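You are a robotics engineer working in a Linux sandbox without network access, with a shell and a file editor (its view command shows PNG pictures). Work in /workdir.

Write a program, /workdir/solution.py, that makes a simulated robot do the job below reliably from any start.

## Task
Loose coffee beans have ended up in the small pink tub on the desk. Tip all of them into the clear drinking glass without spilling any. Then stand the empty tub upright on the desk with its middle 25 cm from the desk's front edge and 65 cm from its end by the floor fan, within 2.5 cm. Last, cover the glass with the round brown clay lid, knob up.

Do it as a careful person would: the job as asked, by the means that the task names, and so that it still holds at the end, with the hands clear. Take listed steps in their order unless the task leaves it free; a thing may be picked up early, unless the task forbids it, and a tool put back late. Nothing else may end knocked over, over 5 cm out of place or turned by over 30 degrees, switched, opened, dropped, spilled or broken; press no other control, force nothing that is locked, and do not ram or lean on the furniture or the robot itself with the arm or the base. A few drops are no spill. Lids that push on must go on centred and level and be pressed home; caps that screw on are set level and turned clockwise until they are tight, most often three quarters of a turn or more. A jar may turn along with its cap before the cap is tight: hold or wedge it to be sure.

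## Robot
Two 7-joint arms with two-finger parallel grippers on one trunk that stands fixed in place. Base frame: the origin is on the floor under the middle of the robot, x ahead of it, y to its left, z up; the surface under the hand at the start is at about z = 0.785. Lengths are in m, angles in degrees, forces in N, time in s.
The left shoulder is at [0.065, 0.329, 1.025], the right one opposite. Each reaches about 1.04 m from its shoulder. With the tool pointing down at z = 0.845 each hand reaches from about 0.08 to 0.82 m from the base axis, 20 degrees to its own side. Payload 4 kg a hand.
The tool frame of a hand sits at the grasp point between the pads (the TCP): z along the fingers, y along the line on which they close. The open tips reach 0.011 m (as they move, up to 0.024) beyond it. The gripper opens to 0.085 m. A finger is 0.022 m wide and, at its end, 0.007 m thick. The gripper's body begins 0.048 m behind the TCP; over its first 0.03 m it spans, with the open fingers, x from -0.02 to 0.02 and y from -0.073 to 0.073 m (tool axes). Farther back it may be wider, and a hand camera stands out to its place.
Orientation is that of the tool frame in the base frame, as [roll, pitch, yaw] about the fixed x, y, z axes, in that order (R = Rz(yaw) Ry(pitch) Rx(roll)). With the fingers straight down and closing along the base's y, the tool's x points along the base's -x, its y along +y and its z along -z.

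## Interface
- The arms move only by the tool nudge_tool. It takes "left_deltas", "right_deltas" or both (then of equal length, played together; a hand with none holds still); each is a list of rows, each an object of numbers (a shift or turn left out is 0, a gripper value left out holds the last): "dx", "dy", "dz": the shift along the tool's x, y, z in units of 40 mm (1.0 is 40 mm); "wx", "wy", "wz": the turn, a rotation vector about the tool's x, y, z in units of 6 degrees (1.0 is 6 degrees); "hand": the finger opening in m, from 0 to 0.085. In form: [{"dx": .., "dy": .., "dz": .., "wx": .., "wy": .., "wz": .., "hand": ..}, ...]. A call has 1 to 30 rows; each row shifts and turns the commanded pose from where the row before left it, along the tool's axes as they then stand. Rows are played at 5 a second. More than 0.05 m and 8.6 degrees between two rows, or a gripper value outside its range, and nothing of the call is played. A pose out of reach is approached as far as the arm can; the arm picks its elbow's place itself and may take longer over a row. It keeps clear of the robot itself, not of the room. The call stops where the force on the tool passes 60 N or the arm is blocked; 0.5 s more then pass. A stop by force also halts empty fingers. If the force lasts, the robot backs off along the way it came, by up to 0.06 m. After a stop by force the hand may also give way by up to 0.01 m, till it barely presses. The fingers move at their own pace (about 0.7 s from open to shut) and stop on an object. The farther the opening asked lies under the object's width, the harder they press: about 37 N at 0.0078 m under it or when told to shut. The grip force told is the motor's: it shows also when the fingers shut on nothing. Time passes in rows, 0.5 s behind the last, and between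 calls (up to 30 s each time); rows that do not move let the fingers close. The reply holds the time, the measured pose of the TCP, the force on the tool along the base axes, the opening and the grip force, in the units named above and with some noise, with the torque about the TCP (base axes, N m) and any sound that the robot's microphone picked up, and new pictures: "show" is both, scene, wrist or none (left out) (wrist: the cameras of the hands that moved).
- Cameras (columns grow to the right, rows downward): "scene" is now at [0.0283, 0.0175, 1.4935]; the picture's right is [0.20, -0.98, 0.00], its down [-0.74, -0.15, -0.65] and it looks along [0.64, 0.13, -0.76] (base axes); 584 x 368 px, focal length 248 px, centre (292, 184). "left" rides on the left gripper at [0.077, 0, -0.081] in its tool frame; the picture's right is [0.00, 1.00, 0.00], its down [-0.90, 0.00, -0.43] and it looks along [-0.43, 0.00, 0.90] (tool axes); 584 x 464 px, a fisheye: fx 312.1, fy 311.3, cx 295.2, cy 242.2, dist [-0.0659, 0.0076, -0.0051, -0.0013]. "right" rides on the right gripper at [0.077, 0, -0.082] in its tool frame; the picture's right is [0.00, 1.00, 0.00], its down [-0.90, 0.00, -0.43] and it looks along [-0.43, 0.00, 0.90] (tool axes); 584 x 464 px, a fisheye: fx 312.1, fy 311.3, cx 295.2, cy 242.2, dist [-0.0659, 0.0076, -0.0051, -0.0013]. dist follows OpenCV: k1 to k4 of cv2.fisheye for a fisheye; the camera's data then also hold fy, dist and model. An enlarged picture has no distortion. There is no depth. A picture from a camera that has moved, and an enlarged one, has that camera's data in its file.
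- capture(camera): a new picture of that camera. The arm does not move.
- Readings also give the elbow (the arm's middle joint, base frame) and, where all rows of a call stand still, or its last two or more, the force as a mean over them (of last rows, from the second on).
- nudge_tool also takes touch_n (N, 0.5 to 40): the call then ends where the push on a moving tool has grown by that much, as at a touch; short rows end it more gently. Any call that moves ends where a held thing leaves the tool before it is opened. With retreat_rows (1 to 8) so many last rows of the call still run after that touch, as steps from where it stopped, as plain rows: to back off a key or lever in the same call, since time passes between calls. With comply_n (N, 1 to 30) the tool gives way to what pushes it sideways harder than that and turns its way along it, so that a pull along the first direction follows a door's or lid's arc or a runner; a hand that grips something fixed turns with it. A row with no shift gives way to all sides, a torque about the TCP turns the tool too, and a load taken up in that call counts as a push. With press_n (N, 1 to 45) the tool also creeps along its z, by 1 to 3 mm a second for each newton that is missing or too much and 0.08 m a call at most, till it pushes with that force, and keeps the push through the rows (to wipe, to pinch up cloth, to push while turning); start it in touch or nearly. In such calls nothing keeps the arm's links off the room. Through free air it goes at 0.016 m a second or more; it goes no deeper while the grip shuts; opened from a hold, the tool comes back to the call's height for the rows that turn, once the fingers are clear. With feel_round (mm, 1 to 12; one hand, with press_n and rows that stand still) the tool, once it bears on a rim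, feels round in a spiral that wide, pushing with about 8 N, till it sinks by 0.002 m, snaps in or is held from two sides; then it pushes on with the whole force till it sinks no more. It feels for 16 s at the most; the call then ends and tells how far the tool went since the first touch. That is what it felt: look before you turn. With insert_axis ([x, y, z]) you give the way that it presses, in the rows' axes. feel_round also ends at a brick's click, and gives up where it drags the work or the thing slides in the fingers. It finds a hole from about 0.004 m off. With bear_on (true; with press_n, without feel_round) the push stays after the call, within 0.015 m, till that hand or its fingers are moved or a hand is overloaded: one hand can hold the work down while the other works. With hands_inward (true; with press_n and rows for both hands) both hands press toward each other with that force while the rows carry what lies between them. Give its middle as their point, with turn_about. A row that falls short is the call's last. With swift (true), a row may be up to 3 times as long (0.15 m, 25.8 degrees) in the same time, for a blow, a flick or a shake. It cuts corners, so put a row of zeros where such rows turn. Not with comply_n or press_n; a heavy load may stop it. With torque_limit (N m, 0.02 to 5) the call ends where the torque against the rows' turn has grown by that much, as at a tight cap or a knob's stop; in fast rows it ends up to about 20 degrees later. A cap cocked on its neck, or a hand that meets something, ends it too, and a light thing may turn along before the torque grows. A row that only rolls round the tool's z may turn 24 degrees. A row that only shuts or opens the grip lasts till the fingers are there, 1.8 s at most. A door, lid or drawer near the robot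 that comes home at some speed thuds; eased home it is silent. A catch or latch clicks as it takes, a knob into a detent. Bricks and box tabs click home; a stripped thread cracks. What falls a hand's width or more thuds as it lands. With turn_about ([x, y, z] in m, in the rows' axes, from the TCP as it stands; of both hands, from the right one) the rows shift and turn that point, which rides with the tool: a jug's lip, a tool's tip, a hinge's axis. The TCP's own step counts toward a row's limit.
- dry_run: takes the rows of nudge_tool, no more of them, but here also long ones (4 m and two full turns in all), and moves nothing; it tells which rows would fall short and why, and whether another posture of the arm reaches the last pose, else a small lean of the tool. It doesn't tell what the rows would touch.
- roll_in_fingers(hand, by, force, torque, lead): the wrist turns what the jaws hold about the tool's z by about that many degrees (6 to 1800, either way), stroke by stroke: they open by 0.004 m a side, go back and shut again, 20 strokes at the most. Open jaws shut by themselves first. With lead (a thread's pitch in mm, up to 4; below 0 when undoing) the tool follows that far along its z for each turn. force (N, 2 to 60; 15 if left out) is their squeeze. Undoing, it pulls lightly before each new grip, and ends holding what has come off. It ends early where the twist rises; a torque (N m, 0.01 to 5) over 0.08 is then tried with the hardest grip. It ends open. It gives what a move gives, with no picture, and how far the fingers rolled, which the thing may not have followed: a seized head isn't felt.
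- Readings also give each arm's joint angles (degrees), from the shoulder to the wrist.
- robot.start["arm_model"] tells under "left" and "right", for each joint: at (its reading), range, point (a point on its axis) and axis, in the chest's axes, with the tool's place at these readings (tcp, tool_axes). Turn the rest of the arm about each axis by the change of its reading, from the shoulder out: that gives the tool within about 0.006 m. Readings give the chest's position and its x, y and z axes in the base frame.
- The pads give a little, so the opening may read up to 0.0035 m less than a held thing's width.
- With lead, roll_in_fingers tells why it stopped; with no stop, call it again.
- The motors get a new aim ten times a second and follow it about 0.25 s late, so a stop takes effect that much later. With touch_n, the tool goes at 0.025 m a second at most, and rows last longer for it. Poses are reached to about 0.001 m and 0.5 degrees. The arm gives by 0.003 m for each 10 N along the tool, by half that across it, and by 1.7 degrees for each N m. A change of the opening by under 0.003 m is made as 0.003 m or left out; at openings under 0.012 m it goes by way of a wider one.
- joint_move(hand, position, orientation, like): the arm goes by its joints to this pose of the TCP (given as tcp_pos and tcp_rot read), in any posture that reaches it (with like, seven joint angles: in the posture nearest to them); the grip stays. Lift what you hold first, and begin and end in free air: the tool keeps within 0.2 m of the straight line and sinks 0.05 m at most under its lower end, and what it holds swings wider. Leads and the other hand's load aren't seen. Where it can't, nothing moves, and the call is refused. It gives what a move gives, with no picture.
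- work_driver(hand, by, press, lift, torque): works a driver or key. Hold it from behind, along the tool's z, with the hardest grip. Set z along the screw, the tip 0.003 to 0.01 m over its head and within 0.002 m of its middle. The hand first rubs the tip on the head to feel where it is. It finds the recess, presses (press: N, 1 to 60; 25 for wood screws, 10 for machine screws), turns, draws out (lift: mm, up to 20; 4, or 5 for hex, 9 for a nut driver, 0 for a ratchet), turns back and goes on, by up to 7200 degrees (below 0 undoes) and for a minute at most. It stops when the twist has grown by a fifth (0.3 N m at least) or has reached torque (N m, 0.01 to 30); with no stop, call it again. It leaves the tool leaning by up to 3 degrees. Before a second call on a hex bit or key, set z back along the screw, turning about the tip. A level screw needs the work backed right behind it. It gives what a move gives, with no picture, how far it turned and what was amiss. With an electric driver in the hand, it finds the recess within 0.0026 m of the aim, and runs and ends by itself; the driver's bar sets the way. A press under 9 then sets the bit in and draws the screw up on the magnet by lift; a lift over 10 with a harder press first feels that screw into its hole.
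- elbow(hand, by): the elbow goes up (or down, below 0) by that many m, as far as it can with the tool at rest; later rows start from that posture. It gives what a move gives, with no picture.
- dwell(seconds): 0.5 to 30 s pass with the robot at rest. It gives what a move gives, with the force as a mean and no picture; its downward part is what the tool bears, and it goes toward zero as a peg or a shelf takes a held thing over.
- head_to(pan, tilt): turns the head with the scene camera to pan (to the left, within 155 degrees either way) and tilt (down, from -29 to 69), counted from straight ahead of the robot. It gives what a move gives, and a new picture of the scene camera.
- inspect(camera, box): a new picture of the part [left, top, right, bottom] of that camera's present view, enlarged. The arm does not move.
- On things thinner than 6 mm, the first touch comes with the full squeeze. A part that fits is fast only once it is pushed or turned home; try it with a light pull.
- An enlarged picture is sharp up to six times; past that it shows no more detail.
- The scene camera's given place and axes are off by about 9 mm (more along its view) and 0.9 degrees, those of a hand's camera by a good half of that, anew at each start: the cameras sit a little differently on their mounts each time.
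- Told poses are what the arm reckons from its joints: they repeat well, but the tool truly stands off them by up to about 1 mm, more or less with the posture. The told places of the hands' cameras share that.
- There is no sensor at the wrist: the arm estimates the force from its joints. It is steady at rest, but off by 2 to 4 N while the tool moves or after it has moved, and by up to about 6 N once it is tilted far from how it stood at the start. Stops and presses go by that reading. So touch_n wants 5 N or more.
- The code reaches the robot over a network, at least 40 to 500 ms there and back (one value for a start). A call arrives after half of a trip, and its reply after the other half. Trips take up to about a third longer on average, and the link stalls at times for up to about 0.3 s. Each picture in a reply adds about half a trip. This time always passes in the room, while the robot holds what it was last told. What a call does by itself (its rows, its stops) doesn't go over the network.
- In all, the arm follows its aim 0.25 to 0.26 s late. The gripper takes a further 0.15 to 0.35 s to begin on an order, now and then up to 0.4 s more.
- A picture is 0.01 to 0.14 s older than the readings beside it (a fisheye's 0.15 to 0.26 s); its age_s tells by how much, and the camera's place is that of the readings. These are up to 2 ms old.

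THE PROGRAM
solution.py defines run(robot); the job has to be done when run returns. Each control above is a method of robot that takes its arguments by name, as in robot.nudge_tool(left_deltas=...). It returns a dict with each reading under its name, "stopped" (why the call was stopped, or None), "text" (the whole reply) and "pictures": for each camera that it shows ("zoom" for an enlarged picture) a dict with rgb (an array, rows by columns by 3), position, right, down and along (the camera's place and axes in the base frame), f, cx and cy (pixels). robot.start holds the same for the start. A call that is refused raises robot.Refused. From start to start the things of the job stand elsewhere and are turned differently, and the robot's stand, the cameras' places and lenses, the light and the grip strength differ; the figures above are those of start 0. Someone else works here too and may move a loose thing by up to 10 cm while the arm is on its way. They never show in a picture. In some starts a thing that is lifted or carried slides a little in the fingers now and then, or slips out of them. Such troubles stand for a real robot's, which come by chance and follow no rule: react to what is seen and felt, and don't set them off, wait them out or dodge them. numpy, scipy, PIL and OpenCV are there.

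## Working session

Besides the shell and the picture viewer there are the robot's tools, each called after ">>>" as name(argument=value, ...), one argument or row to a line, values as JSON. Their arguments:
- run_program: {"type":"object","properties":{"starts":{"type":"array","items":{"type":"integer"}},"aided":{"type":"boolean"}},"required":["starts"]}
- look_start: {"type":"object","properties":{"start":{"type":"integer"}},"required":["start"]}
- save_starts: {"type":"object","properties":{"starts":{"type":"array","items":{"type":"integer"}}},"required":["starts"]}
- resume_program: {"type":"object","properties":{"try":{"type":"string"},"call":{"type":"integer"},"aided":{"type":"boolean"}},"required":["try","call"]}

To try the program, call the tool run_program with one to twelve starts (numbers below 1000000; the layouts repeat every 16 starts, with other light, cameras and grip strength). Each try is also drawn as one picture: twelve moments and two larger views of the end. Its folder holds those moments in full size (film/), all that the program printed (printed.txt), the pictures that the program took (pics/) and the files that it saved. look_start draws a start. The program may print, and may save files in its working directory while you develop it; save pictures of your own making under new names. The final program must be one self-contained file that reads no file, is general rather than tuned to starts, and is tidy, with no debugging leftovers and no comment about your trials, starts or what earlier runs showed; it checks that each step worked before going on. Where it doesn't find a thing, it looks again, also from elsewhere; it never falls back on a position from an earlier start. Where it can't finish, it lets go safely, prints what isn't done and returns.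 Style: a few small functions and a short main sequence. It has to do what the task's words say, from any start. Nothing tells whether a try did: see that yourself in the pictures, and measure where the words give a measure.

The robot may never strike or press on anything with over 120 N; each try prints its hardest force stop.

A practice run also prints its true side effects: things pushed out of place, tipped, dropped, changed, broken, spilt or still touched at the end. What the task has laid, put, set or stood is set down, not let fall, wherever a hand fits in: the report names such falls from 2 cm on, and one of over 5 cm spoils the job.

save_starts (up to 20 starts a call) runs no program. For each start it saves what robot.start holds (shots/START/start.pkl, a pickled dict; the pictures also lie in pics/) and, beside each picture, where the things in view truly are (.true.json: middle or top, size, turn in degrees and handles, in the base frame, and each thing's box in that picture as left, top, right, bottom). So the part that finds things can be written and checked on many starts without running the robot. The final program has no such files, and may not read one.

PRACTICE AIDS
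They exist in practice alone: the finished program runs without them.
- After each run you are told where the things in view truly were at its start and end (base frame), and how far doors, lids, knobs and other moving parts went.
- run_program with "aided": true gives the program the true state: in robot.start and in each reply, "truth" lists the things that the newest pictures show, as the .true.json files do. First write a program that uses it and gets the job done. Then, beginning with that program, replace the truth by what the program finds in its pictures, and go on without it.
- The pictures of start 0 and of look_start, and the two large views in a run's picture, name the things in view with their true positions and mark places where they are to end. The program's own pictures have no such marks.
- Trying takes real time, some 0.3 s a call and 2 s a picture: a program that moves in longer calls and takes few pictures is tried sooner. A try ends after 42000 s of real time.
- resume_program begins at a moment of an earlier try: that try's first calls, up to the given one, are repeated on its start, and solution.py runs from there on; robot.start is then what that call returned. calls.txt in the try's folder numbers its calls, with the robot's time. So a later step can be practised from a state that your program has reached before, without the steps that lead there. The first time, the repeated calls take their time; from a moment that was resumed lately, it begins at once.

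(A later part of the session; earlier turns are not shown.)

View /workdir/runs/017_start39/film.png

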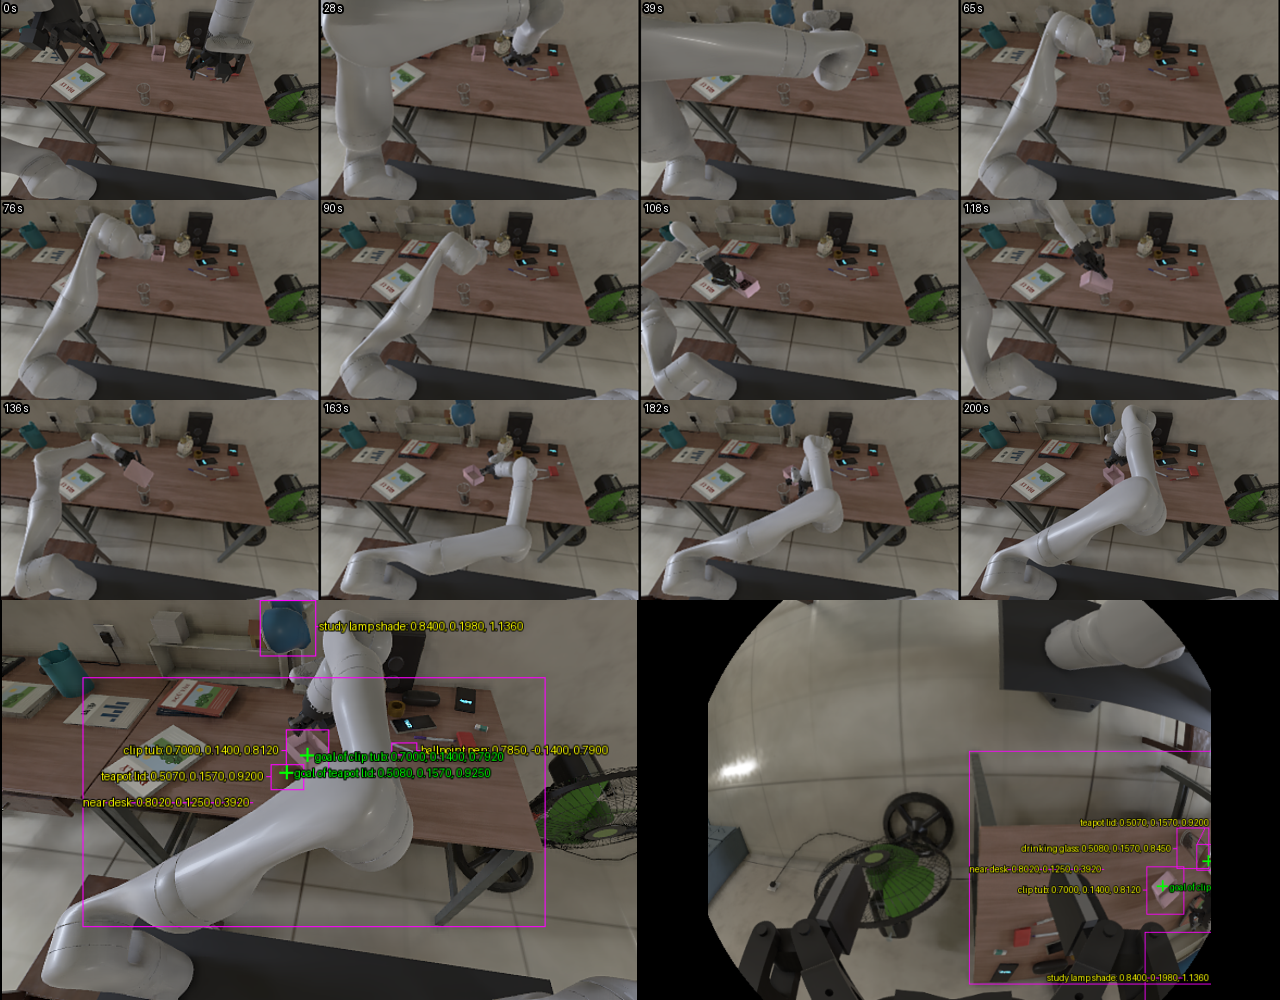

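```bash
cd /workdir && ls && ls runs | tail -30 && wc -l src/* && cat src/a_head.py src/b_arm.py
```

```text
__pycache__
dev
pics
runs
shots
solution.py
src
start0
tab.py
010_start0
011_start3
012_start3
013_start3
014_start3
015_start3
016_start32
016_start33
016_start34
016_start35
016_start36
016_start37
016_start38
016_start39
016_start40
016_start41
016_start42
016_start43
017_start33
017_start34
017_start39
017_start43
017_start44
017_start45
017_start46
017_start47
017_start48
017_start49
017_start50
017_start51
  125 src/a_head.py
  145 src/b_arm.py
   67 src/c_view.py
  236 src/c_view3_find.py
   65 src/c_view4_cal.py
   43 src/d_geom.py
   68 src/e_hand.py
   89 src/f_job.py
  238 src/g_main.py
 1076 total
"""Tip the beans from the pink tub into the glass, stand the tub on its spot, cover the glass.

One hand does the whole job. It calibrates its camera on the desk, finds the things by fitting
their shapes to its pictures, and plans every move with a model of the arm.
Poses are 4 x 4 matrices in the base frame; lengths are in m, angles in degrees.
"""
import copy

import cv2
import numpy as np
from scipy.ndimage import gaussian_filter1d
from scipy.optimize import least_squares
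from scipy.signal import fftconvolve
from scipy.spatial.transform import Rotation

DESK_Z = 0.785
SPOT = (0.25, 0.65)                    # the tub's spot: from the front edge, from the fan's end

TUB_HALF = np.array([0.06, 0.0425])    # a tub's pose is the middle of its rim, x along its length
TUB_HEIGHT, TUB_CORNER, TUB_WALL = 0.055, 0.01, 0.002
GLASS_HEIGHT, GLASS_RIM = 0.12, 0.033
LID_RADIUS, LID_EDGE, LID_HEIGHT = 0.041, 0.003, 0.03
KNOB_RADIUS, KNOB_Z = 0.0097, 0.026    # the knob at its widest
SPOUT_BACK = 0.004                     # how far short of the glass's middle the spout stays
LAST_TILT = 135
HEADINGS = range(-180, 180, 15)
STAND_OFF, LIFT = 0.07, 0.03           # the straight way to a grip, and the first lift

FINGER_TIP, FINGER_HALF = 0.024, 0.011
OPEN, OPEN_TIP = 0.04, 0.0195          # the opening of empty fingers, and how far their tips then reach
FINGER_BALLS = np.array([              # in the tool's frame: x, y, z, radius
    [0, 0.018, 0.011, 0.015], [0, -0.018, 0.011, 0.015], [0, 0.022, -0.02, 0.022], [0, -0.022, -0.02, 0.022]])
HAND_BALLS = np.array([
    [0, 0.04, -0.06, 0.028], [0, -0.04, -0.06, 0.028], [0, 0, -0.09, 0.045], [0, 0, -0.135, 0.045],
    [-0.04, 0, -0.11, 0.026], [0.085, 0, -0.107, 0.024], [0.06, 0.028, -0.163, 0.027],
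    [0.06, -0.028, -0.163, 0.027], [0, 0, -0.19, 0.045], [0, 0, -0.25, 0.045], [0, 0, -0.31, 0.055]])
ARM_RADIUS = 0.052
SHADE_BALLS = np.array([               # the lamp about its shade's middle, in the desk's axes
    [-0.047, -0.005, 0, 0.052], [0.02, -0.01, 0, 0.058], [0.06, 0.005, 0.04, 0.052],
    [-0.012, -0.025, -0.047, 0.032], [0.04, -0.035, -0.07, 0.033], [0.075, -0.015, -0.02, 0.035],
    [0.13, -0.02, 0, 0.03], [0.19, -0.02, -0.03, 0.03], [0.235, -0.02, -0.09, 0.03]])
SHADE_HEIGHT = 0.35
CELL = 0.0015                          # the grain of the maps of the desk


class Setback(Exception):
    """A step went otherwise than planned and has to be tried anew."""


# ---------------------------------------------------------------- poses

def shift(x=0.0, y=0.0, z=0.0):
    pose = np.eye(4)
    pose[:3, 3] = x, y, z
    return pose


def turn(x=0.0, y=0.0, z=0.0):
    """The pose that turns by the rotation vector (x, y, z)."""
    pose = np.eye(4)
    pose[:3, :3] = Rotation.from_rotvec([x, y, z], degrees=True).as_matrix()
    return pose


def aim(heading, tilt):
    """The tool tilted from straight down toward a heading, with its camera on the upper side."""
    return turn(z=heading) @ turn(y=-tilt) @ turn(x=180)


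def place(pose, points):
    return np.asarray(points) @ pose[:3, :3].T + pose[:3, 3]


def inverse(pose):
    return np.linalg.inv(pose)


def yaw_of(pose):
    return np.degrees(np.arctan2(pose[1, 0], pose[0, 0]))


def apart(a, b):
    """Distance and angle between two poses."""
    angle = Rotation.from_matrix(a[:3, :3].T @ b[:3, :3]).magnitude()
    return np.linalg.norm(a[:3, 3] - b[:3, 3]), np.degrees(angle)


def blend(a, b, shares):
    """The poses at these shares of the straight way from a to b."""
    shares = np.asarray(shares, float)[:, None]
    spin = Rotation.from_matrix(a[:3, :3].T @ b[:3, :3]).as_rotvec()
    poses = np.tile(np.eye(4), (len(shares), 1, 1))
    poses[:, :3, :3] = a[:3, :3] @ Rotation.from_rotvec(shares * spin).as_matrix()
    poses[:, :3, 3] = a[:3, 3] + shares * (b[:3, 3] - a[:3, 3])
    return poses


def steps(keys, length, angle):
    """Poses along the keys, after the first, that lie at most length and angle apart."""
    legs = []
    for a, b in zip(keys, keys[1:]):
        far, turned = apart(a, b)
        count = int(max(far / length, turned / angle)) + 1
        legs.append(blend(a, b, np.arange(1, count + 1) / count))
    return np.concatenate(legs)


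def circle(radius, z, count=48):
    angles = np.linspace(0, 2 * np.pi, count, endpoint=False)
    return np.c_[radius * np.cos(angles), radius * np.sin(angles), np.full(count, z)]


def tub_ring(z, spacing):
    """Points round the tub's wall at a height, in its own frame, and the way out at each."""
    half = TUB_HALF - TUB_CORNER
    centres, outward = [], []
    for quarter in range(4):
        a, b = half if quarter % 2 == 0 else half[::-1]
        ys = np.linspace(-b, b, int(2 * b / spacing) + 2)
        centres.append(place(turn(z=90 * quarter), [(a, y, z) for y in (*ys, b)]))
        outward.append(place(turn(z=90 * quarter), [(1, 0, 0)] * len(ys) + [(0.5 ** 0.5, 0.5 ** 0.5, 0)]))
    centres, outward = np.concatenate(centres), np.concatenate(outward)
    return centres + TUB_CORNER * outward, outward


# ---------------------------------------------------------------- the arm's model and the planner

class Arm:
    """Kinematics of one arm, for many postures (rows of joint angles) at once."""

    def __init__(self, start, name):
        model = start["arm_model"][name]
        chest = shift(*start["chest position"])
        chest[:3, :3] = np.transpose(start["chest axes"])
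        self.zero, self.limits = np.array(model["at"]), np.array(model["range"])
        self.points = place(chest, model["point"])
        self.axes = np.array(model["axis"]) @ chest[:3, :3].T
        self.axes /= np.linalg.norm(self.axes, axis=1, keepdims=True)
        self.tool = chest @ shift(*model["tcp"])
        self.tool[:3, :3] = chest[:3, :3] @ np.transpose(model["tool_axes"])
        self.shoulder = self.points[1]

    def forward(self, joints):
        """The tool's pose, and a point and the axis of each joint."""
        link = np.tile(np.eye(4), (len(joints), 1, 1))
        points, axes = [], []
        for point, axis, angle in zip(self.points, self.axes, (joints - self.zero).T):
            points.append(link[:, :3, :3] @ point + link[:, :3, 3])
            axes.append(link[:, :3, :3] @ axis)
            move = np.tile(np.eye(4), (len(joints), 1, 1))
            move[:, :3, :3] = Rotation.from_rotvec(angle[:, None] * axis, degrees=True).as_matrix()
            move[:, :3, 3] = point - move[:, :3, :3] @ point
            link = link @ move
        return link @ self.tool, np.stack(points, 1), np.stack(axes, 1)

    def reach(self, joints, goals, rounds=3):
        """Least joint motion toward the goals: the postures, what they miss by, the joints' points."""
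        for _ in range(rounds):
            tool, points, axes = self.forward(joints)
            spin = Rotation.from_matrix(goals[:, :3, :3] @ tool[:, :3, :3].swapaxes(1, 2)).as_rotvec()
            miss = np.c_[goals[:, :3, 3] - tool[:, :3, 3], 0.3 * spin]
            effect = np.concatenate([np.cross(axes, tool[:, None, :3, 3] - points), 0.3 * axes], 2)
            damped = effect.swapaxes(1, 2) @ effect + 3e-4 * np.eye(6)
            change = np.degrees(effect @ np.linalg.solve(damped, miss[..., None]))[..., 0]
            change /= np.maximum(1, np.abs(change).max(1, keepdims=True) / 20)
            joints = np.clip(joints + change, self.limits[:, 0] + 3, self.limits[:, 1] - 3)
        return joints, np.linalg.norm(miss, axis=1), points

    def posture(self, pose):
        """Joint angles for a pose, with the elbow up and the wrist unwound."""
        x, y, _ = place(pose, HAND_BALLS[-1, :3]) - self.shoulder
        joints = np.array([[np.degrees(np.arctan2(y, x)) * self.axes[0, 2], 10, 0, 90, 0, 50, 0]])
        for _ in range(30):
            joints[:, 2] *= 0.5
            joints = self.reach(joints, pose[None])[0]
        return joints[0]


def post(pose, radius, height):
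    """An upright cylinder on the desk as an obstacle: x, y, bottom, top, radius, rounding."""
    return [pose[0, 3], pose[1, 3], DESK_Z, DESK_Z + height, radius, 0.0]


def gap(centres, radii, obstacles):
    """For each set of balls, the least distance to the obstacles."""
    least = np.full(len(centres), np.inf)
    for x, y, bottom, top, radius, rounding in obstacles:
        side = np.hypot(centres[..., 0] - x, centres[..., 1] - y) - radius
        end = np.maximum(bottom - centres[..., 2], centres[..., 2] - top)
        far = np.hypot(np.maximum(side, 0), np.maximum(end, 0)) + np.minimum(np.maximum(side, end), 0)
        least = np.minimum(least, (far - rounding - radii).min(1))
    return least


def clearance(tools, points, obstacles, load):
    """How far hand and arm stay from the obstacles and the desk's flat things, and how far the load."""
    def carried(balls):
        return balls[:, :3] @ tools[:, :3, :3].swapaxes(1, 2) + tools[:, None, :3, 3]

    shares = np.arange(0, 1, 1 / 6)[:, None]
    limbs = [points[:, [3]] + shares * (points[:, [end]] - points[:, [3]]) for end in (1, 5)]
    centres = np.concatenate([carried(HAND_BALLS)] + limbs, 1)
    radii = np.r_[HAND_BALLS[:, 3], np.full(2 * len(shares), ARM_RADIUS)]
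    over_desk = (centres[..., 2] - radii).min(1) - DESK_Z - 0.005
    arm = np.minimum(gap(centres, radii, obstacles), gap(carried(FINGER_BALLS), FINGER_BALLS[:, 3], obstacles))
    held = gap(carried(load), 0.0, obstacles) if load is not None else np.ones(len(tools))
    return np.minimum(arm, over_desk), held


def rate(arm, joints, ways, tasks, obstacles, load, shunned=(), blind=False):
    """The cost of each way with the task that follows it, and the posture at its end.

    It is inf where the arm can't follow or would touch. What is shunned is an obstacle to the way
    alone. If blind, what the way would touch is left out.
    """
    leads = [steps(way + task[:1], 0.03, 8) for way, task in zip(ways, tasks)]
    paths = [np.concatenate([lead, steps(task, 0.03, 8)]) if len(task) > 1 else lead
             for lead, task in zip(leads, tasks)]
    lengths, arrivals = np.array([len(path) for path in paths]), np.array([len(lead) - 1 for lead in leads])
    joints = np.tile(np.array(joints, float), (len(tasks), 1))
    at_first = clearance(ways[0][0][None], arm.forward(joints[:1])[1], [*obstacles, *shunned], load)
    need_arm, need_load = min(0.01, at_first[0][0] - 0.001), min(0.002, at_first[1][0] - 0.001)
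    costs = np.zeros(len(tasks))
    for step in range(lengths.max()):
        live = np.flatnonzero((step < lengths) & np.isfinite(costs))
        if not len(live):
            break
        tools = np.array([paths[i][step] for i in live])
        after, miss, points = arm.reach(joints[live], tools)
        on_way = step < arrivals[live]
        free_arm, free_load = np.where(on_way, clearance(tools, points, [*obstacles, *shunned], load),
                                       clearance(tools, points, obstacles, load))
        watched = ~(on_way & blind)
        spare = np.minimum(after - arm.limits[:, 0], arm.limits[:, 1] - after).min(1)
        cost = (np.linalg.norm(after - joints[live], axis=1) / 60
                + 3 * np.maximum(0, 1 - spare / 25) ** 2
                + np.maximum(0, 1 - (points[:, 3, 2] - arm.shoulder[2]) / 0.15) ** 2
                + watched * 4 * np.maximum(0, 1 - free_arm / 0.05) ** 2
                + watched * on_way * 4 * np.maximum(0, 1 - free_load / 0.03) ** 2)
        fails = (miss > 0.003) | (spare < 4) | watched & ((free_arm < need_arm) | (free_load < need_load))
        costs[live] += np.where(fails, np.inf, cost)
        joints[live] = after
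    return costs, joints


def detour(start, end, shoulder, random):
    """Two random key poses between start and end, drawn toward the shoulder and not lower than both."""
    keys = blend(start, end, np.sort(random.uniform(0, 1, 2)))
    keys[:, :2, 3] += random.uniform(0, 0.7) ** 2 * (shoulder[:2] - keys[:, :2, 3])
    keys[:, :3, 3] += random.normal(0, random.uniform(0.02, 0.12), (2, 3))
    keys[:, 2, 3] = np.maximum(keys[:, 2, 3], min(start[2, 3], end[2, 3]))
    return list(keys)


def plan(arm, joints, start, tasks, obstacles, load, shunned, prices, random):
    """The cheapest task (a list of key poses): its number and the keys that lead to its first pose."""
    prices = prices + np.zeros(len(tasks))
    costs = prices + rate(arm, joints, [[start]] * len(tasks), tasks, obstacles, load, blind=True)[0]
    ranked = [i for i in np.argsort(costs) if np.isfinite(costs[i])]
    for best, tries in ((4, 30), (12, 80)) if ranked else ():
        numbers = np.repeat(ranked[:best], tries)
        ways = [[start] + (detour(start, tasks[i][0], arm.shoulder, random) if k % tries else [])
                for k, i in enumerate(numbers)]
        costs = prices[numbers] + rate(arm, joints, ways, [tasks[i] for i in numbers], obstacles, load, shunned)[0]
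        if np.isfinite(costs.min()):
            number = numbers[costs.argmin()]
            return number, ways[costs.argmin()][1:] + tasks[number][:1]
    raise Setback("there is no free way for the arm")
```

```bash
cd /workdir && cat src/c_view.py src/c_view3_find.py src/c_view4_cal.py
```

```text
# ---------------------------------------------------------------- pictures

def blur(image, sigma):
    """A Gaussian blur that passes over nan and keeps it."""
    known = np.isfinite(image)
    total = cv2.GaussianBlur(np.where(known, image, 0).astype(np.float32), (0, 0), sigma)
    weight = cv2.GaussianBlur(known.astype(np.float32), (0, 0), sigma)
    return np.where(known, total / np.maximum(weight, 1e-3), np.nan)


class View:
    """A picture as logarithms of redness, blueness and light (nan where hidden), with its camera."""

    def __init__(self, picture, tool=None, opening=0.0):
        self.pose = shift(*picture["position"])
        axes = np.c_[picture["right"], picture["down"], picture["along"]]
        self.pose[:3, :3] = Rotation.from_matrix(axes).as_matrix()
        self.tool, self.opening = tool, opening
        self.focal = np.array([picture["f"], picture.get("fy", picture["f"])])
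        self.centre = np.array([picture["cx"], picture["cy"]]) - 0.5
        self.dist = picture.get("dist")
        smooth = cv2.GaussianBlur(picture["rgb"].astype(np.float32), (0, 0), 0.7)
        red, green, blue = np.log(smooth + 3).transpose(2, 0, 1)
        self.colour = np.dstack([red - green, blue - green, green])
        if self.dist is not None:
            rows, columns = np.indices(red.shape)
            self.colour[np.hypot(columns - self.centre[0], rows - self.centre[1]) > 0.93 * self.focal[0]] = np.nan

    def corrected(self, mount=np.eye(4), wood=(0, 0), slack=0.001):
        """A copy with the camera's true place, colours counted from the wood's, and the fingers hidden."""
        view = copy.copy(self)
        view.pose, view.colour = self.pose @ mount, self.colour - np.float32([*wood, 0])
        inner = self.opening / 2
        sections = [(0.012, inner - 0.001, inner + 0.009, FINGER_TIP + 0.001),
                    (0.016, inner - 0.001, inner + 0.027, -0.024),
                    (0.02, 0, 0.066, -0.062)]
        for side in (1, -1):
            rings = [[(x * (half + slack), side * y, z + slack) for x in (1, -1) for y in (near - slack, far + slack)]
                     for half, near, far, z in sections]
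            for a, b in zip(rings, rings[1:]):
                view.colour[view.cover(place(self.tool, a + b))] = np.nan
        return view

    def project(self, points):
        """Pixel coordinates of points."""
        local = (points - self.pose[:3, 3]) @ self.pose[:3, :3]
        off = np.maximum(np.hypot(local[..., 0], local[..., 1]), 1e-9)
        angle = np.minimum(np.arctan2(off, local[..., 2]), 1.3)
        radius = np.tan(angle) if self.dist is None else angle * np.polyval([*self.dist[::-1], 1], angle ** 2)
        return local[..., :2] * (radius / off)[..., None] * self.focal + self.centre

    def at(self, grid):
        """Redness, blueness and light at a two-dimensional array of points."""
        pixels = self.project(grid).astype(np.float32)
        return cv2.remap(self.colour, pixels, None, cv2.INTER_LINEAR, borderValue=(np.nan,) * 4).transpose(2, 0, 1)

    def cover(self, points):
        """The pixels inside the outline round these points."""
        mask = np.zeros(self.colour.shape[:2], np.uint8)
        return cv2.fillConvexPoly(mask, cv2.convexHull(self.project(points).round().astype(np.int32)), 1) > 0


def ground(frame, xs, ys, z=0.0):
    """A grid of points at height z in a frame, for a map from straight above."""
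    return place(frame, np.stack(np.broadcast_arrays(xs[:, None], ys[None, :], z), -1))


# ---------------------------------------------------------------- finding things

def pink(red, blue, light):
    return np.clip(blue + np.minimum(red + 0.03, 0), 0, 0.16)


def slope(values):
    """The fall of each row's values, per pixel."""
    return -np.gradient(gaussian_filter1d(values, 1.5, mode="nearest"), 0.5, axis=-1)


def wood_edge(red, blue, light):
    return slope(np.clip(red - np.nanmedian(red[:, :4]), -0.2, 0.03)) / 0.02


def tub_edge(*colour):
    return slope(pink(*colour)) / 0.012


def lid_edge(red, blue, light):
    return np.hypot(slope(red - blue), 0.3 * slope(light)) / 0.01


def glass_edge(red, blue, light):
    pale = light - 2 * red
    narrow, left, right = (np.roll(gaussian_filter1d(pale, 1.5, mode="nearest"), by, 1) for by in (0, 7, -7))
    return (narrow - np.maximum(left, right)) / 0.04


def desk_shape(eye):
    front, end = np.arange(0.02, 1.0, 0.015), np.arange(0.02, 0.5, 0.008)
    points = [(0, y, 0) for y in front] + [(x, 0, 0) for x in end]
    return np.array(points), np.array([(-1, 0, 0)] * len(front) + [(0, -1, 0)] * len(end))


def tub_shape(eye):
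    """The tub's outline as seen from eye: its rim, or its bottom where the wall faces the eye."""
    points, outward = tub_ring(0.0, 0.004)
    points[((eye - points) * outward).sum(1) > 0, 2] = -TUB_HEIGHT
    return points, outward


def glass_shape(eye):
    return circle(GLASS_RIM, GLASS_HEIGHT), circle(1, 0)


def lid_shape(eye):
    return circle(LID_RADIUS, LID_EDGE / 2 - KNOB_Z), circle(1, 0)


def edge_planes(view, pose, shape, edge, reach):
    """Seek an edge across each point of the outline.

    Gives the points that have one, the planes through it and the camera, and how many points are in sight.
    """
    eye = view.pose[:3, 3]
    points, outward = shape(place(inverse(pose), eye))
    spots, outward = place(pose, points), outward @ pose[:3, :3].T
    grain = max(0.5 * np.median(np.linalg.norm(spots - eye, axis=1)) / view.focal[0], 0.0004)
    count = int(reach / grain) + 9
    offsets = np.arange(-count, count + 1) * grain
    along = np.cross(pose[:3, 2], outward)
    across = spots[:, None] + offsets[:, None] * outward[:, None]
    colour = np.mean([view.at(across + aside * along[:, None]) for aside in np.linspace(-0.002, 0.002, 5)], 0)
    strength = edge(*colour)[:, 7:-7]
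    in_sight = np.isfinite(strength[:, count - 7])
    strength, offsets = np.nan_to_num(strength), offsets[7:-7]
    found = in_sight & (strength.max(1) > 1)
    spots += offsets[(strength * np.cos(offsets / offsets[-1])).argmax(1), None] * outward
    normals = np.cross(spots - eye, along)
    normals /= np.linalg.norm(normals, axis=1, keepdims=True)
    return points[found], normals[found], normals[found] @ eye, in_sight.sum(), len(points)


def fit(views, guess, shape, edge, spread, reach):
    """Fit a shape's outline to the views; spread is the doubt in its three shifts and three turns.

    Gives the pose, the share of the outline in sight that fits, and the share that is in sight.
    """
    def moved(x):
        return guess @ shift(*(x * spread)[:3]) @ turn(*(x * spread)[3:])

    def misses(x):
        return (place(moved(x), points) * normals).sum(1) - levels

    x = np.zeros(6)
    for width in (reach, reach / 2, 0.003):
        *found, in_sight, total = zip(*[edge_planes(view, moved(x), shape, edge, width) for view in views])
        points, normals, levels = map(np.concatenate, found)
        scale = width / 4
        x = least_squares(lambda x: np.r_[misses(x) / scale, 0.5 * x], x, loss="soft_l1" if width == reach else "cauchy").x
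    fit.info = misses(x), points
    return moved(x), np.sum(np.abs(misses(x)) < 0.0018) / max(sum(in_sight), 1), sum(in_sight) / sum(total)


def strongest_line(spots, slopes, angles):
    """The straight line with the greatest rise across it: its normal's angle and its distance."""
    lines = []
    for angle in angles:
        normal = turn(z=angle)[:2, 0]
        across = slopes @ normal
        votes = np.tanh(across / 0.02) * (np.abs(across) > 0.9 * np.linalg.norm(slopes, axis=1))
        tally = np.bincount(((spots @ normal + 3) / 0.005).astype(int), votes)
        tally = gaussian_filter1d(tally, 2)
        lines.append((tally.max(), angle, (tally.argmax() + 0.5) * 0.005 - 3))
    return max(lines)[1:]


def rough_desk(views):
    """The desk's frame from its red wood: the origin at the front corner by the fan, x inward, y along."""
    grid = ground(shift(z=DESK_Z), np.arange(-0.3, 1.2, 0.004), np.arange(-1.1, 1.1, 0.004))
    slopes = np.concatenate([np.dstack(np.gradient(blur(view.at(grid)[0], 1.2))) for view in views])
    steep = np.nan_to_num(np.linalg.norm(slopes, axis=2)) > 0.012
    spots, slopes = np.concatenate([grid[..., :2]] * len(views))[steep], slopes[steep]
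    yaw, front = strongest_line(spots, slopes, range(-80, 81))
    depth = spots @ turn(z=yaw)[:2, 0] - front
    near = (depth > 0) & (depth < 0.4)
    _, end = strongest_line(spots[near], slopes[near], [yaw + 90])
    return turn(z=yaw) @ shift(front, end, DESK_Z)


def find_lamp(view, desk):
    """Balls round the blue lamp that hangs over the desk, as obstacles."""
    grid = ground(desk, np.arange(0.1, 0.8, 0.003), np.arange(0, 1.3, 0.003), SHADE_HEIGHT)
    red, blue, _ = np.nan_to_num(view.colour).transpose(2, 0, 1)
    _, _, stats, middles = cv2.connectedComponentsWithStats(((blue > 0.22) & (red < -0.35)).astype(np.uint8))
    if len(stats) < 2 or stats[1:, cv2.CC_STAT_AREA].max() < 1000:
        return []
    off = np.linalg.norm(view.project(grid) - middles[1 + stats[1:, cv2.CC_STAT_AREA].argmax()], axis=2)
    shade = shift(*grid.reshape(-1, 3)[off.argmin()]) @ turn(z=yaw_of(desk))
    find_lamp.info = shade, stats[1:, cv2.CC_STAT_AREA].max()
    return [[x, y, z, z, 0, radius] for (x, y, z), radius in zip(place(shade, SHADE_BALLS[:, :3]), SHADE_BALLS[:, 3])]


def ring_mean(image, inner, outer):
    """For each cell of a map, the mean over the ring round it."""
    cells = np.arange(-40, 41) * CELL
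    radius = np.hypot(cells[:, None], cells[None, :])
    ring = ((radius >= inner) & (radius < outer)).astype(np.float32)
    return cv2.filter2D(np.nan_to_num(image).astype(np.float32), -1, ring / ring.sum(), borderType=cv2.BORDER_CONSTANT)


def tub_signs(*colour):
    return ring_mean(pink(*colour) / 0.16, 0, 0.06)


def glass_signs(red, blue, light):
    pale = light - 2 * red
    ridges = np.tanh((blur(pale, 0.7) - blur(pale, 2.5)) / 0.05)
    rings = [ring_mean(ridges, GLASS_RIM + off - 0.001, GLASS_RIM + off + 0.001) for off in (0, -0.004, 0.004)]
    return (rings[0] - np.maximum(rings[1], rings[2])) / 1.3


def lid_signs(red, blue, light):
    """Votes for the middle of a disc of the lid's size that is browner than the wood round it."""
    down, across = np.nan_to_num(np.gradient(blur(red - blue, 1.5)))
    weight, way = np.tanh(np.hypot(down, across) / 0.008), np.arctan2(across, down)
    cells = np.arange(-40, 41) * CELL
    ring = np.abs(np.hypot(cells[:, None], cells[None, :]) - LID_RADIUS) < 0.002
    inward = np.arctan2(cells[None, :], cells[:, None])
    votes = np.mean([fftconvolve(weight * np.exp(1j * k * way), ring * np.exp(-1j * k * inward), "same").real
                     for k in (1, 2, 3, 4)], 0) / ring.sum()
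    red, blue = blur(red, 1.5), blur(blue, 1.5)
    odd = (np.abs(red - 0.07) > 0.2) | (np.abs(blue + 0.06) > 0.2)
    brown = np.clip(red - blue, -0.05, 0.25)
    lead = ring_mean(brown, 0.01, LID_RADIUS - 0.005) - ring_mean(brown, LID_RADIUS + 0.009, LID_RADIUS + 0.018)
    return votes * np.clip(lead / 0.1, 0, 1) * (1 - ring_mean(odd, 0, LID_RADIUS + 0.015)) ** 2


class Thing:
    """A loose thing: how it looks, how much room it takes, and where it is thought to stand."""

    def __init__(self, name, signs, map_z, pose_z, shape, edge, body, posts, width=0.0):
        self.name, self.signs, self.map_z, self.pose_z = name, signs, map_z, pose_z
        self.shape, self.edge, self.body, self.posts, self.width = shape, edge, body, posts, width
        self.turns = name == "tub"
        self.pose, self.missing = None, True

    def floor(self):
        """The height over the desk at which it stands."""
        return 0.0 if self.pose is None else round(self.pose[2, 3] - self.pose_z - DESK_Z, 3)

    def obstacles(self):
        return [post(self.pose @ shift(x), radius, self.floor() + height) for x, radius, height in self.posts]

    def match(self, view, guess, reach):
        """The fit from a guess, which counts for nothing if the view grazes the outline."""
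        pose, fits, in_sight = fit([view], guess, self.shape, self.edge, [0.02, 0.02, 0, 0, 0, 20 * self.turns], reach)
        ray = view.pose[:3, 3] - place(pose, [0, 0, self.map_z - self.pose_z])
        return pose, fits * (ray[2] > 0.4 * np.linalg.norm(ray)), in_sight

    def guesses(self, view, desk):
        """Poses at the places on the desk that look most like it, with how much they do."""
        xs, ys, last_yaw = np.arange(-0.05, 0.62, CELL), np.arange(-0.05, 1.3, CELL), 0.0
        if self.pose is not None:
            last = inverse(desk) @ self.pose
            (x, y), last_yaw = last[:2, 3], yaw_of(last)
            xs, ys = x + np.arange(-0.2, 0.2, CELL), y + np.arange(-0.2, 0.2, CELL)
        for floor in {self.floor(), 0.0}:
            signs = self.signs(*view.at(ground(desk, xs, ys, floor + self.map_z)))
            peaks = np.argwhere((signs == cv2.dilate(signs, np.ones((41, 41), np.uint8))) & (signs > 0.25))
            for row, column in sorted(peaks.tolist(), key=lambda peak: -signs[tuple(peak)])[:2]:
                for yaw in (0, 45, -45, 90) if self.turns else (0,):
                    yield (desk @ shift(xs[row], ys[column], floor + self.pose_z) @ turn(z=last_yaw + yaw),
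                           signs[row, column])

    def find(self, view, desk):
        """Its pose and how well it is seen, or None and 0. The less is known, the better it has to be seen."""
        best, score = None, 0.32
        if self.pose is not None:
            pose, fits, in_sight = self.match(view, self.pose, 0.008)
            if fits > 0.75 and in_sight > 0.35:
                return pose, fits * in_sight
            score = 0.0
        for guess, likeness in self.guesses(view, desk):
            pose, fits, in_sight = self.match(view, guess, 0.025 if self.turns else 0.006)
            if self.turns and 0.3 < fits < 0.9:
                pose, fits, in_sight = self.match(view, pose, 0.02)
            if fits > 0.68 and in_sight > 0.3 and fits * in_sight * likeness > score:
                best, score = pose, fits * in_sight * likeness
        return best, score * (best is not None)


def loose_things():
    tub = Thing("tub", tub_signs, 0.04, TUB_HEIGHT, tub_shape, tub_edge,
                np.array([(x * TUB_HALF[0], y * TUB_HALF[1], z) for x in np.linspace(-1, 1, 7)
                          for y in np.linspace(-1, 1, 5) for z in (0, -TUB_HEIGHT) if 1 in (abs(x), abs(y))]),
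                [(x, 0.052, TUB_HEIGHT) for x in (-0.024, 0.024)], 0.003)
    glass = Thing("glass", glass_signs, GLASS_HEIGHT, 0.0, glass_shape, glass_edge,
                  circle(GLASS_RIM, GLASS_HEIGHT), [(0, GLASS_RIM + 0.002, GLASS_HEIGHT)])
    lid = Thing("lid", lid_signs, 0.002, KNOB_Z, lid_shape, lid_edge,
                np.concatenate([circle(LID_RADIUS, -KNOB_Z, 24), circle(KNOB_RADIUS, 0.004, 6)]),
                [(0, LID_RADIUS, 0.03)], 2 * KNOB_RADIUS)
    return tub, glass, lid


# ---------------------------------------------------------------- calibrating the hand's camera

def matched_rays(views, desk):
    """Marks on the desk that two views share: the views' numbers and both rays in camera axes."""
    grid = ground(desk, np.arange(0, 0.7, 0.0015), np.arange(0, 1.5, 0.0015), 0.008)
    flats, masks = [], []
    for view in views:
        grey = view.at(grid)[2]
        flats.append(np.nan_to_num(128 + 150 * (grey - blur(grey, 10)), nan=128).clip(0, 255).astype(np.uint8))
        masks.append(cv2.erode(np.isfinite(grey).astype(np.uint8), np.ones((15, 15), np.uint8)))
    numbers, rays = [], []
    for i in range(len(views)):
        for j in range(i):
            here = cv2.goodFeaturesToTrack(flats[i], 150, 0.03, 8, mask=masks[i] & masks[j], blockSize=7)
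            if here is None:
                continue
            there = cv2.calcOpticalFlowPyrLK(flats[i], flats[j], here, None, winSize=(17, 17), maxLevel=3)[0]
            back = cv2.calcOpticalFlowPyrLK(flats[j], flats[i], there, None, winSize=(17, 17), maxLevel=3)[0]
            for a, b, c in zip(here[:, 0], there[:, 0], back[:, 0]):
                patches = [cv2.getRectSubPix(flats[k], (17, 17), tuple(p.tolist())) for k, p in ((i, a), (j, b))]
                if np.linalg.norm(a - c) < 0.5 and cv2.matchTemplate(*patches, cv2.TM_CCOEFF_NORMED)[0, 0] > 0.8:
                    spots = place(desk, [[*(0.0015 * p[::-1]), 0.008] for p in (a, b)])
                    numbers.append((i, j))
                    rays.append([place(inverse(views[k].pose), s) for k, s in zip((i, j), spots)])
    return np.array(numbers), np.array(rays)


def ray_misses(cameras, rays):
    """By what angle each pair of rays fails to meet."""
    ways = (cameras[..., :3, :3] @ rays[..., None])[..., 0]
    ways /= np.linalg.norm(ways, axis=2, keepdims=True)
    normal = np.cross(cameras[:, 1, :3, 3] - cameras[:, 0, :3, 3], ways[:, 0] + ways[:, 1])
    return np.degrees(((ways[:, 0] - ways[:, 1]) * normal).sum(1) / np.linalg.norm(normal, axis=1))


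def finger_shape(eye):
    """Edges of the open fingers and the way into them, in the tool's frame turned a quarter about y."""
    edges = [((0.012, 0, -FINGER_HALF), (-0.018, 0, -FINGER_HALF), (0, 1, 0)),
             ((-OPEN_TIP, 0.001, FINGER_HALF), (-OPEN_TIP, 0.006, FINGER_HALF), (1, 0, 0)),
             ((-0.012, 0.007, FINGER_HALF), (-0.018, 0.007, FINGER_HALF), (0, -1, 0))]
    points = np.concatenate([np.linspace(a, b, 8) for a, b, _ in edges]) + (0, OPEN / 2, 0)
    inward = np.repeat([way for _, _, way in edges], 8, 0)
    return np.r_[points, points * (1, -1, 1)], np.r_[inward, inward * (1, -1, 1)]


def calibrate(views, desk):
    """The correction to the camera's told place: its shift from the fingers, its turn from marks on the desk."""
    numbers, rays = matched_rays([view.corrected(slack=0.008) for view in views], desk)
    if len(numbers) < 30:
        raise Setback("the desk shows too few marks to calibrate the camera")
    told = np.array([view.pose for view in views])[numbers]
    camera = inverse(views[0].tool) @ views[0].pose
    riding, mount = [copy.copy(view) for view in views], np.eye(4)
    for doubt in (0.5, 0.2, 0.07):
        for view in riding:
            view.pose = camera @ mount
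        fingers, fits, _ = fit(riding, turn(y=90), finger_shape, wood_edge, [0.01, 0.01, 0.01, 0, 0, 0], 0.012)
        mount = inverse(camera) @ shift(*-fingers[:3, 3]) @ camera @ mount
        mount = mount @ turn(*least_squares(lambda x: ray_misses(told @ mount @ turn(*x), rays),
                                            np.zeros(3), loss="cauchy", f_scale=doubt).x)
    if fits < 0.4:
        raise Setback("the fingers are not to be seen")
    return mount
```

```bash
cd /workdir && cat src/d_geom.py src/e_hand.py src/f_job.py
```

```text
# ---------------------------------------------------------------- how the things are held and moved

def tub_grips():
    """In the tub's frame, tool poses that pinch one of its walls, the tool leaning along that wall."""
    return [turn(z=90 * quarter) @ shift(-0.005, side * (TUB_HALF[1 - quarter % 2] - TUB_WALL / 2), tilt / 5000 - 0.012)
            @ aim(0, tilt) for quarter in range(4) for side in (1, -1) for tilt in (30, 40, 50, 60)]


def knob_grip(heading, tilt):
    """In the lid's frame, the tool's pose that holds the knob with the fingertips just off the lid's slope."""
    return (turn(z=heading) @ shift(tilt / 6000 - 0.011, 0, -0.0085) @ aim(0, tilt)
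            @ shift(FINGER_HALF, 0, -FINGER_TIP))


def spout_of(held):
    """In the tool's frame, the tub's corner that lies farthest from the hand; x points out of it."""
    tool = inverse(held)
    signs = np.sign(0.1 * tool[:2, 2] - tool[:2, 3])
    return held @ shift(*(signs * TUB_HALF)) @ turn(z=np.degrees(np.arctan2(signs[1], signs[0])))


def pour_poses(glass, held, heading, swing, tilts):
    """The tool's poses for the tub tipped toward a heading, all of it above the glass's rim.

    The spout starts beside the glass and is over its mouth long before the beans run.
    Meanwhile the tub swings round the glass, so that the arm can follow.
    """
    poses, tool = [], inverse(spout_of(held))
    for tilt in tilts:
        back = np.interp(tilt, [0, 50], [0.11, SPOUT_BACK])
        over = max(TUB_HEIGHT * np.cos(np.radians(tilt)), 0) + np.interp(tilt, [50, 90, 105], [0.016, 0.009, 0.003])
        poses.append(shift(*glass[:3, 3]) @ turn(z=heading + swing * min(tilt / 90, 1))
                     @ shift(-back, 0, GLASS_HEIGHT + over) @ turn(y=tilt) @ tool)
    return poses


def pours(glass, held):
    """Ways to pour: their headings and swings, and their key poses."""
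    side = np.sign(inverse(spout_of(held))[1, 2])
    styles = [(heading, side * swing) for heading in HEADINGS for swing in (20, -20, -60, -100, -140)]
    return styles, [pour_poses(glass, held, *style, np.linspace(0, LAST_TILT, 10)) for style in styles]


# ---------------------------------------------------------------- the hand

class Hand:
    """One arm with its gripper and camera."""

    def __init__(self, robot, name):
        self.robot, self.name = robot, name
        self.arm = Arm(robot.start, name)
        self.trail = []                          # the key poses of the way back
        self.read(robot.start)

    def read(self, reply):
        self.pose = shift(*reply[self.name + "_tcp_pos"])
        self.pose[:3, :3] = Rotation.from_euler("xyz", reply[self.name + "_tcp_rot"], degrees=True).as_matrix()
        self.joints = np.array(reply[self.name + "_joint angles"])
        self.opening = reply[self.name + "_gripper_width"]
        return reply

    def play(self, rows, **options):
        return self.read(self.robot.nudge_tool(**{self.name + "_deltas": rows}, **options))

    def feel(self, keys, length=0.025, angle=6.0, **options):
        """Go straight from key pose to key pose. Tells why it was stopped, or None."""
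        poses = np.concatenate([self.pose[None], steps([self.pose, *keys], length, angle)])
        deltas = inverse(poses[:-1]) @ poses[1:]
        spins = Rotation.from_matrix(deltas[:, :3, :3]).as_rotvec(degrees=True)
        rows = [dict(zip(("dx", "dy", "dz", "wx", "wy", "wz"), row))
                for row in np.c_[deltas[:, :3, 3] / 0.04, spins / 6].tolist()]
        self.trail.append(self.pose)
        for first in range(0, len(rows), 30):
            stopped = self.play(rows[first:first + 30], **options)["stopped"]
            if stopped:
                return stopped
        self.trail += keys[:-1]
        return None

    def move(self, keys, **options):
        """Like feel, but it has to arrive."""
        stopped = self.feel(keys, **options)
        far, turned = apart(self.pose, keys[-1])
        if stopped or far > 0.008 or turned > 3:
            raise Setback(f"the hand did not arrive ({stopped or 'it fell short'})")

    def retrace(self):
        """Go back the way that it came."""
        if self.trail:
            self.feel(self.trail[::-1], length=0.015)
        self.trail = []

    def grip(self, opening):
        self.play([{"hand": opening}] * 2)

    def swing_to(self, pose, like=None):
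        """Go through free air to a pose: by the joints, or else straight."""
        joints = self.arm.posture(pose) if like is None else like
        angles = Rotation.from_matrix(pose[:3, :3]).as_euler("xyz", degrees=True)
        try:
            self.read(self.robot.joint_move(hand=self.name, position=pose[:3, 3].tolist(),
                                            orientation=angles.tolist(), like=joints.tolist()))
        except self.robot.Refused:
            self.feel([pose])
        self.trail = []

    def look(self):
        """A view from the hand at rest."""
        return View(self.play([{"dx": 0.0}], show="wrist")["pictures"][self.name], self.pose, self.opening)


# ---------------------------------------------------------------- what is known, and moves that use it

class Job:
    """The working hand, what it holds and what it knows of the desk."""

    def __init__(self, robot):
        hands = [Hand(robot, name) for name in ("left", "right")]
        pictures = robot.start["pictures"]
        self.desk = rough_desk([View(pictures["scene"])] + [
            View(pictures[hand.name], hand.pose, hand.opening).corrected(slack=0.006) for hand in hands])
        spot = place(self.desk, [*SPOT, 0])
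        self.hand, self.idle = sorted(hands, key=lambda hand: np.linalg.norm(hand.arm.shoulder - spot))
        self.tub, self.glass, self.lid = self.things = loose_things()
        self.load, self.held = None, None        # the thing in the hand, and its pose in the tool's frame
        self.mount, self.wood = np.eye(4), (0, 0)
        self.lamp = []
        self.random = np.random.default_rng(0)

    def obstacles(self, but=()):
        """The robot's trunk, the lamp, the standing things, and the cluttered back of the desk behind them."""
        known = [thing for thing in self.things if thing.pose is not None]
        depth = max([0.38] + [(inverse(self.desk) @ thing.pose)[0, 3] for thing in known]) + 0.09
        return ([[0, 0, 0, 1.6, 0.08, 0], post(self.desk @ shift(depth + 50, SPOT[1]), 50, 0.25)] + self.lamp
                + [part for thing in known if thing not in (self.load, *but) for part in thing.obstacles()])

    def go(self, tasks, prices=0.0, but=()):
        """Choose a task and go to its first pose. The way keeps off all things, the task may touch some."""
        hand, load = self.hand, self.load and place(self.held, self.load.body)
        shunned = [part for thing in but for part in thing.obstacles()]
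        number, way = plan(hand.arm, hand.joints, hand.pose, tasks, self.obstacles(but), load, shunned,
                           prices, self.random)
        try:
            hand.move(way)
        finally:
            hand.trail = []
        return number

    def look(self, sought=None):
        """Take a picture and follow the things in it. Tells whether it shows the sought one."""
        self.view = self.hand.look().corrected(self.mount, self.wood)
        view, seen = copy.deepcopy(self.view), False
        if self.load:
            self.follow_load()
            view.colour[view.cover(place(self.hand.pose @ self.held, self.load.body * 1.05))] = np.nan
        for thing in self.things:
            pose, score = (None, 0.0) if thing is self.load else thing.find(view, self.desk)
            if thing is sought and score or score > 0.35 and (thing.missing or apart(pose, thing.pose)[0] > 0.025):
                thing.pose, thing.missing, seen = pose, False, seen or thing is sought
        return seen

    def holds(self):
        return self.hand.opening > self.load.width / 2

    def follow_load(self):
        """See how the load lies in the fingers now. It can slide and turn between the pads."""
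        thing, tool = self.load, self.hand.pose
        pads = tool @ shift(z=0.01)
        inside = inverse(pads) @ tool @ self.held
        best = 0.0
        for sag in (0, 10, -10, 22, -22, 35, -35):
            pose, fits, _ = fit([self.view], pads @ turn(y=sag) @ inside, thing.shape, thing.edge,
                                [0.005, 0.005, 0.003, 2, 4, 2], 0.01)
            if fits > best:
                best, held = fits, inverse(tool) @ pose
            if fits > 0.8:
                break
        self.dbg = best
        if best < 0.6 or not self.holds():
            raise Setback(f"the {thing.name} is not in the fingers as it should be")
        self.held = held

    def locate(self, thing):
        """Look for a missing thing from ever new places: round where it was, then all over the desk."""
        stance = shift(*-self.hand.pose[:3, 3]) @ self.hand.pose if self.load else aim(0, 30)
        stance = turn(z=-np.degrees(np.arctan2(stance[1, 2], stance[0, 2]))) @ stance
        for _ in range(6):
            if not thing.missing:
                return
            near = self.desk @ shift(0.25, self.random.uniform(0.2, 1.1)) if thing.pose is None else thing.pose
            tasks = [[shift(*near[:2, 3], DESK_Z) @ turn(z=heading)
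                      @ shift(*self.random.uniform([-0.22, -0.1, 0.18], [-0.05, 0.1, 0.3])) @ stance]
                     for heading in self.random.uniform(-180, 180, 40)]
            self.go(tasks, self.random.uniform(0, 4, len(tasks)))
            self.look(thing)
        if thing.missing:
            thing.pose = None
            raise Setback(f"the {thing.name} is not to be seen")
```

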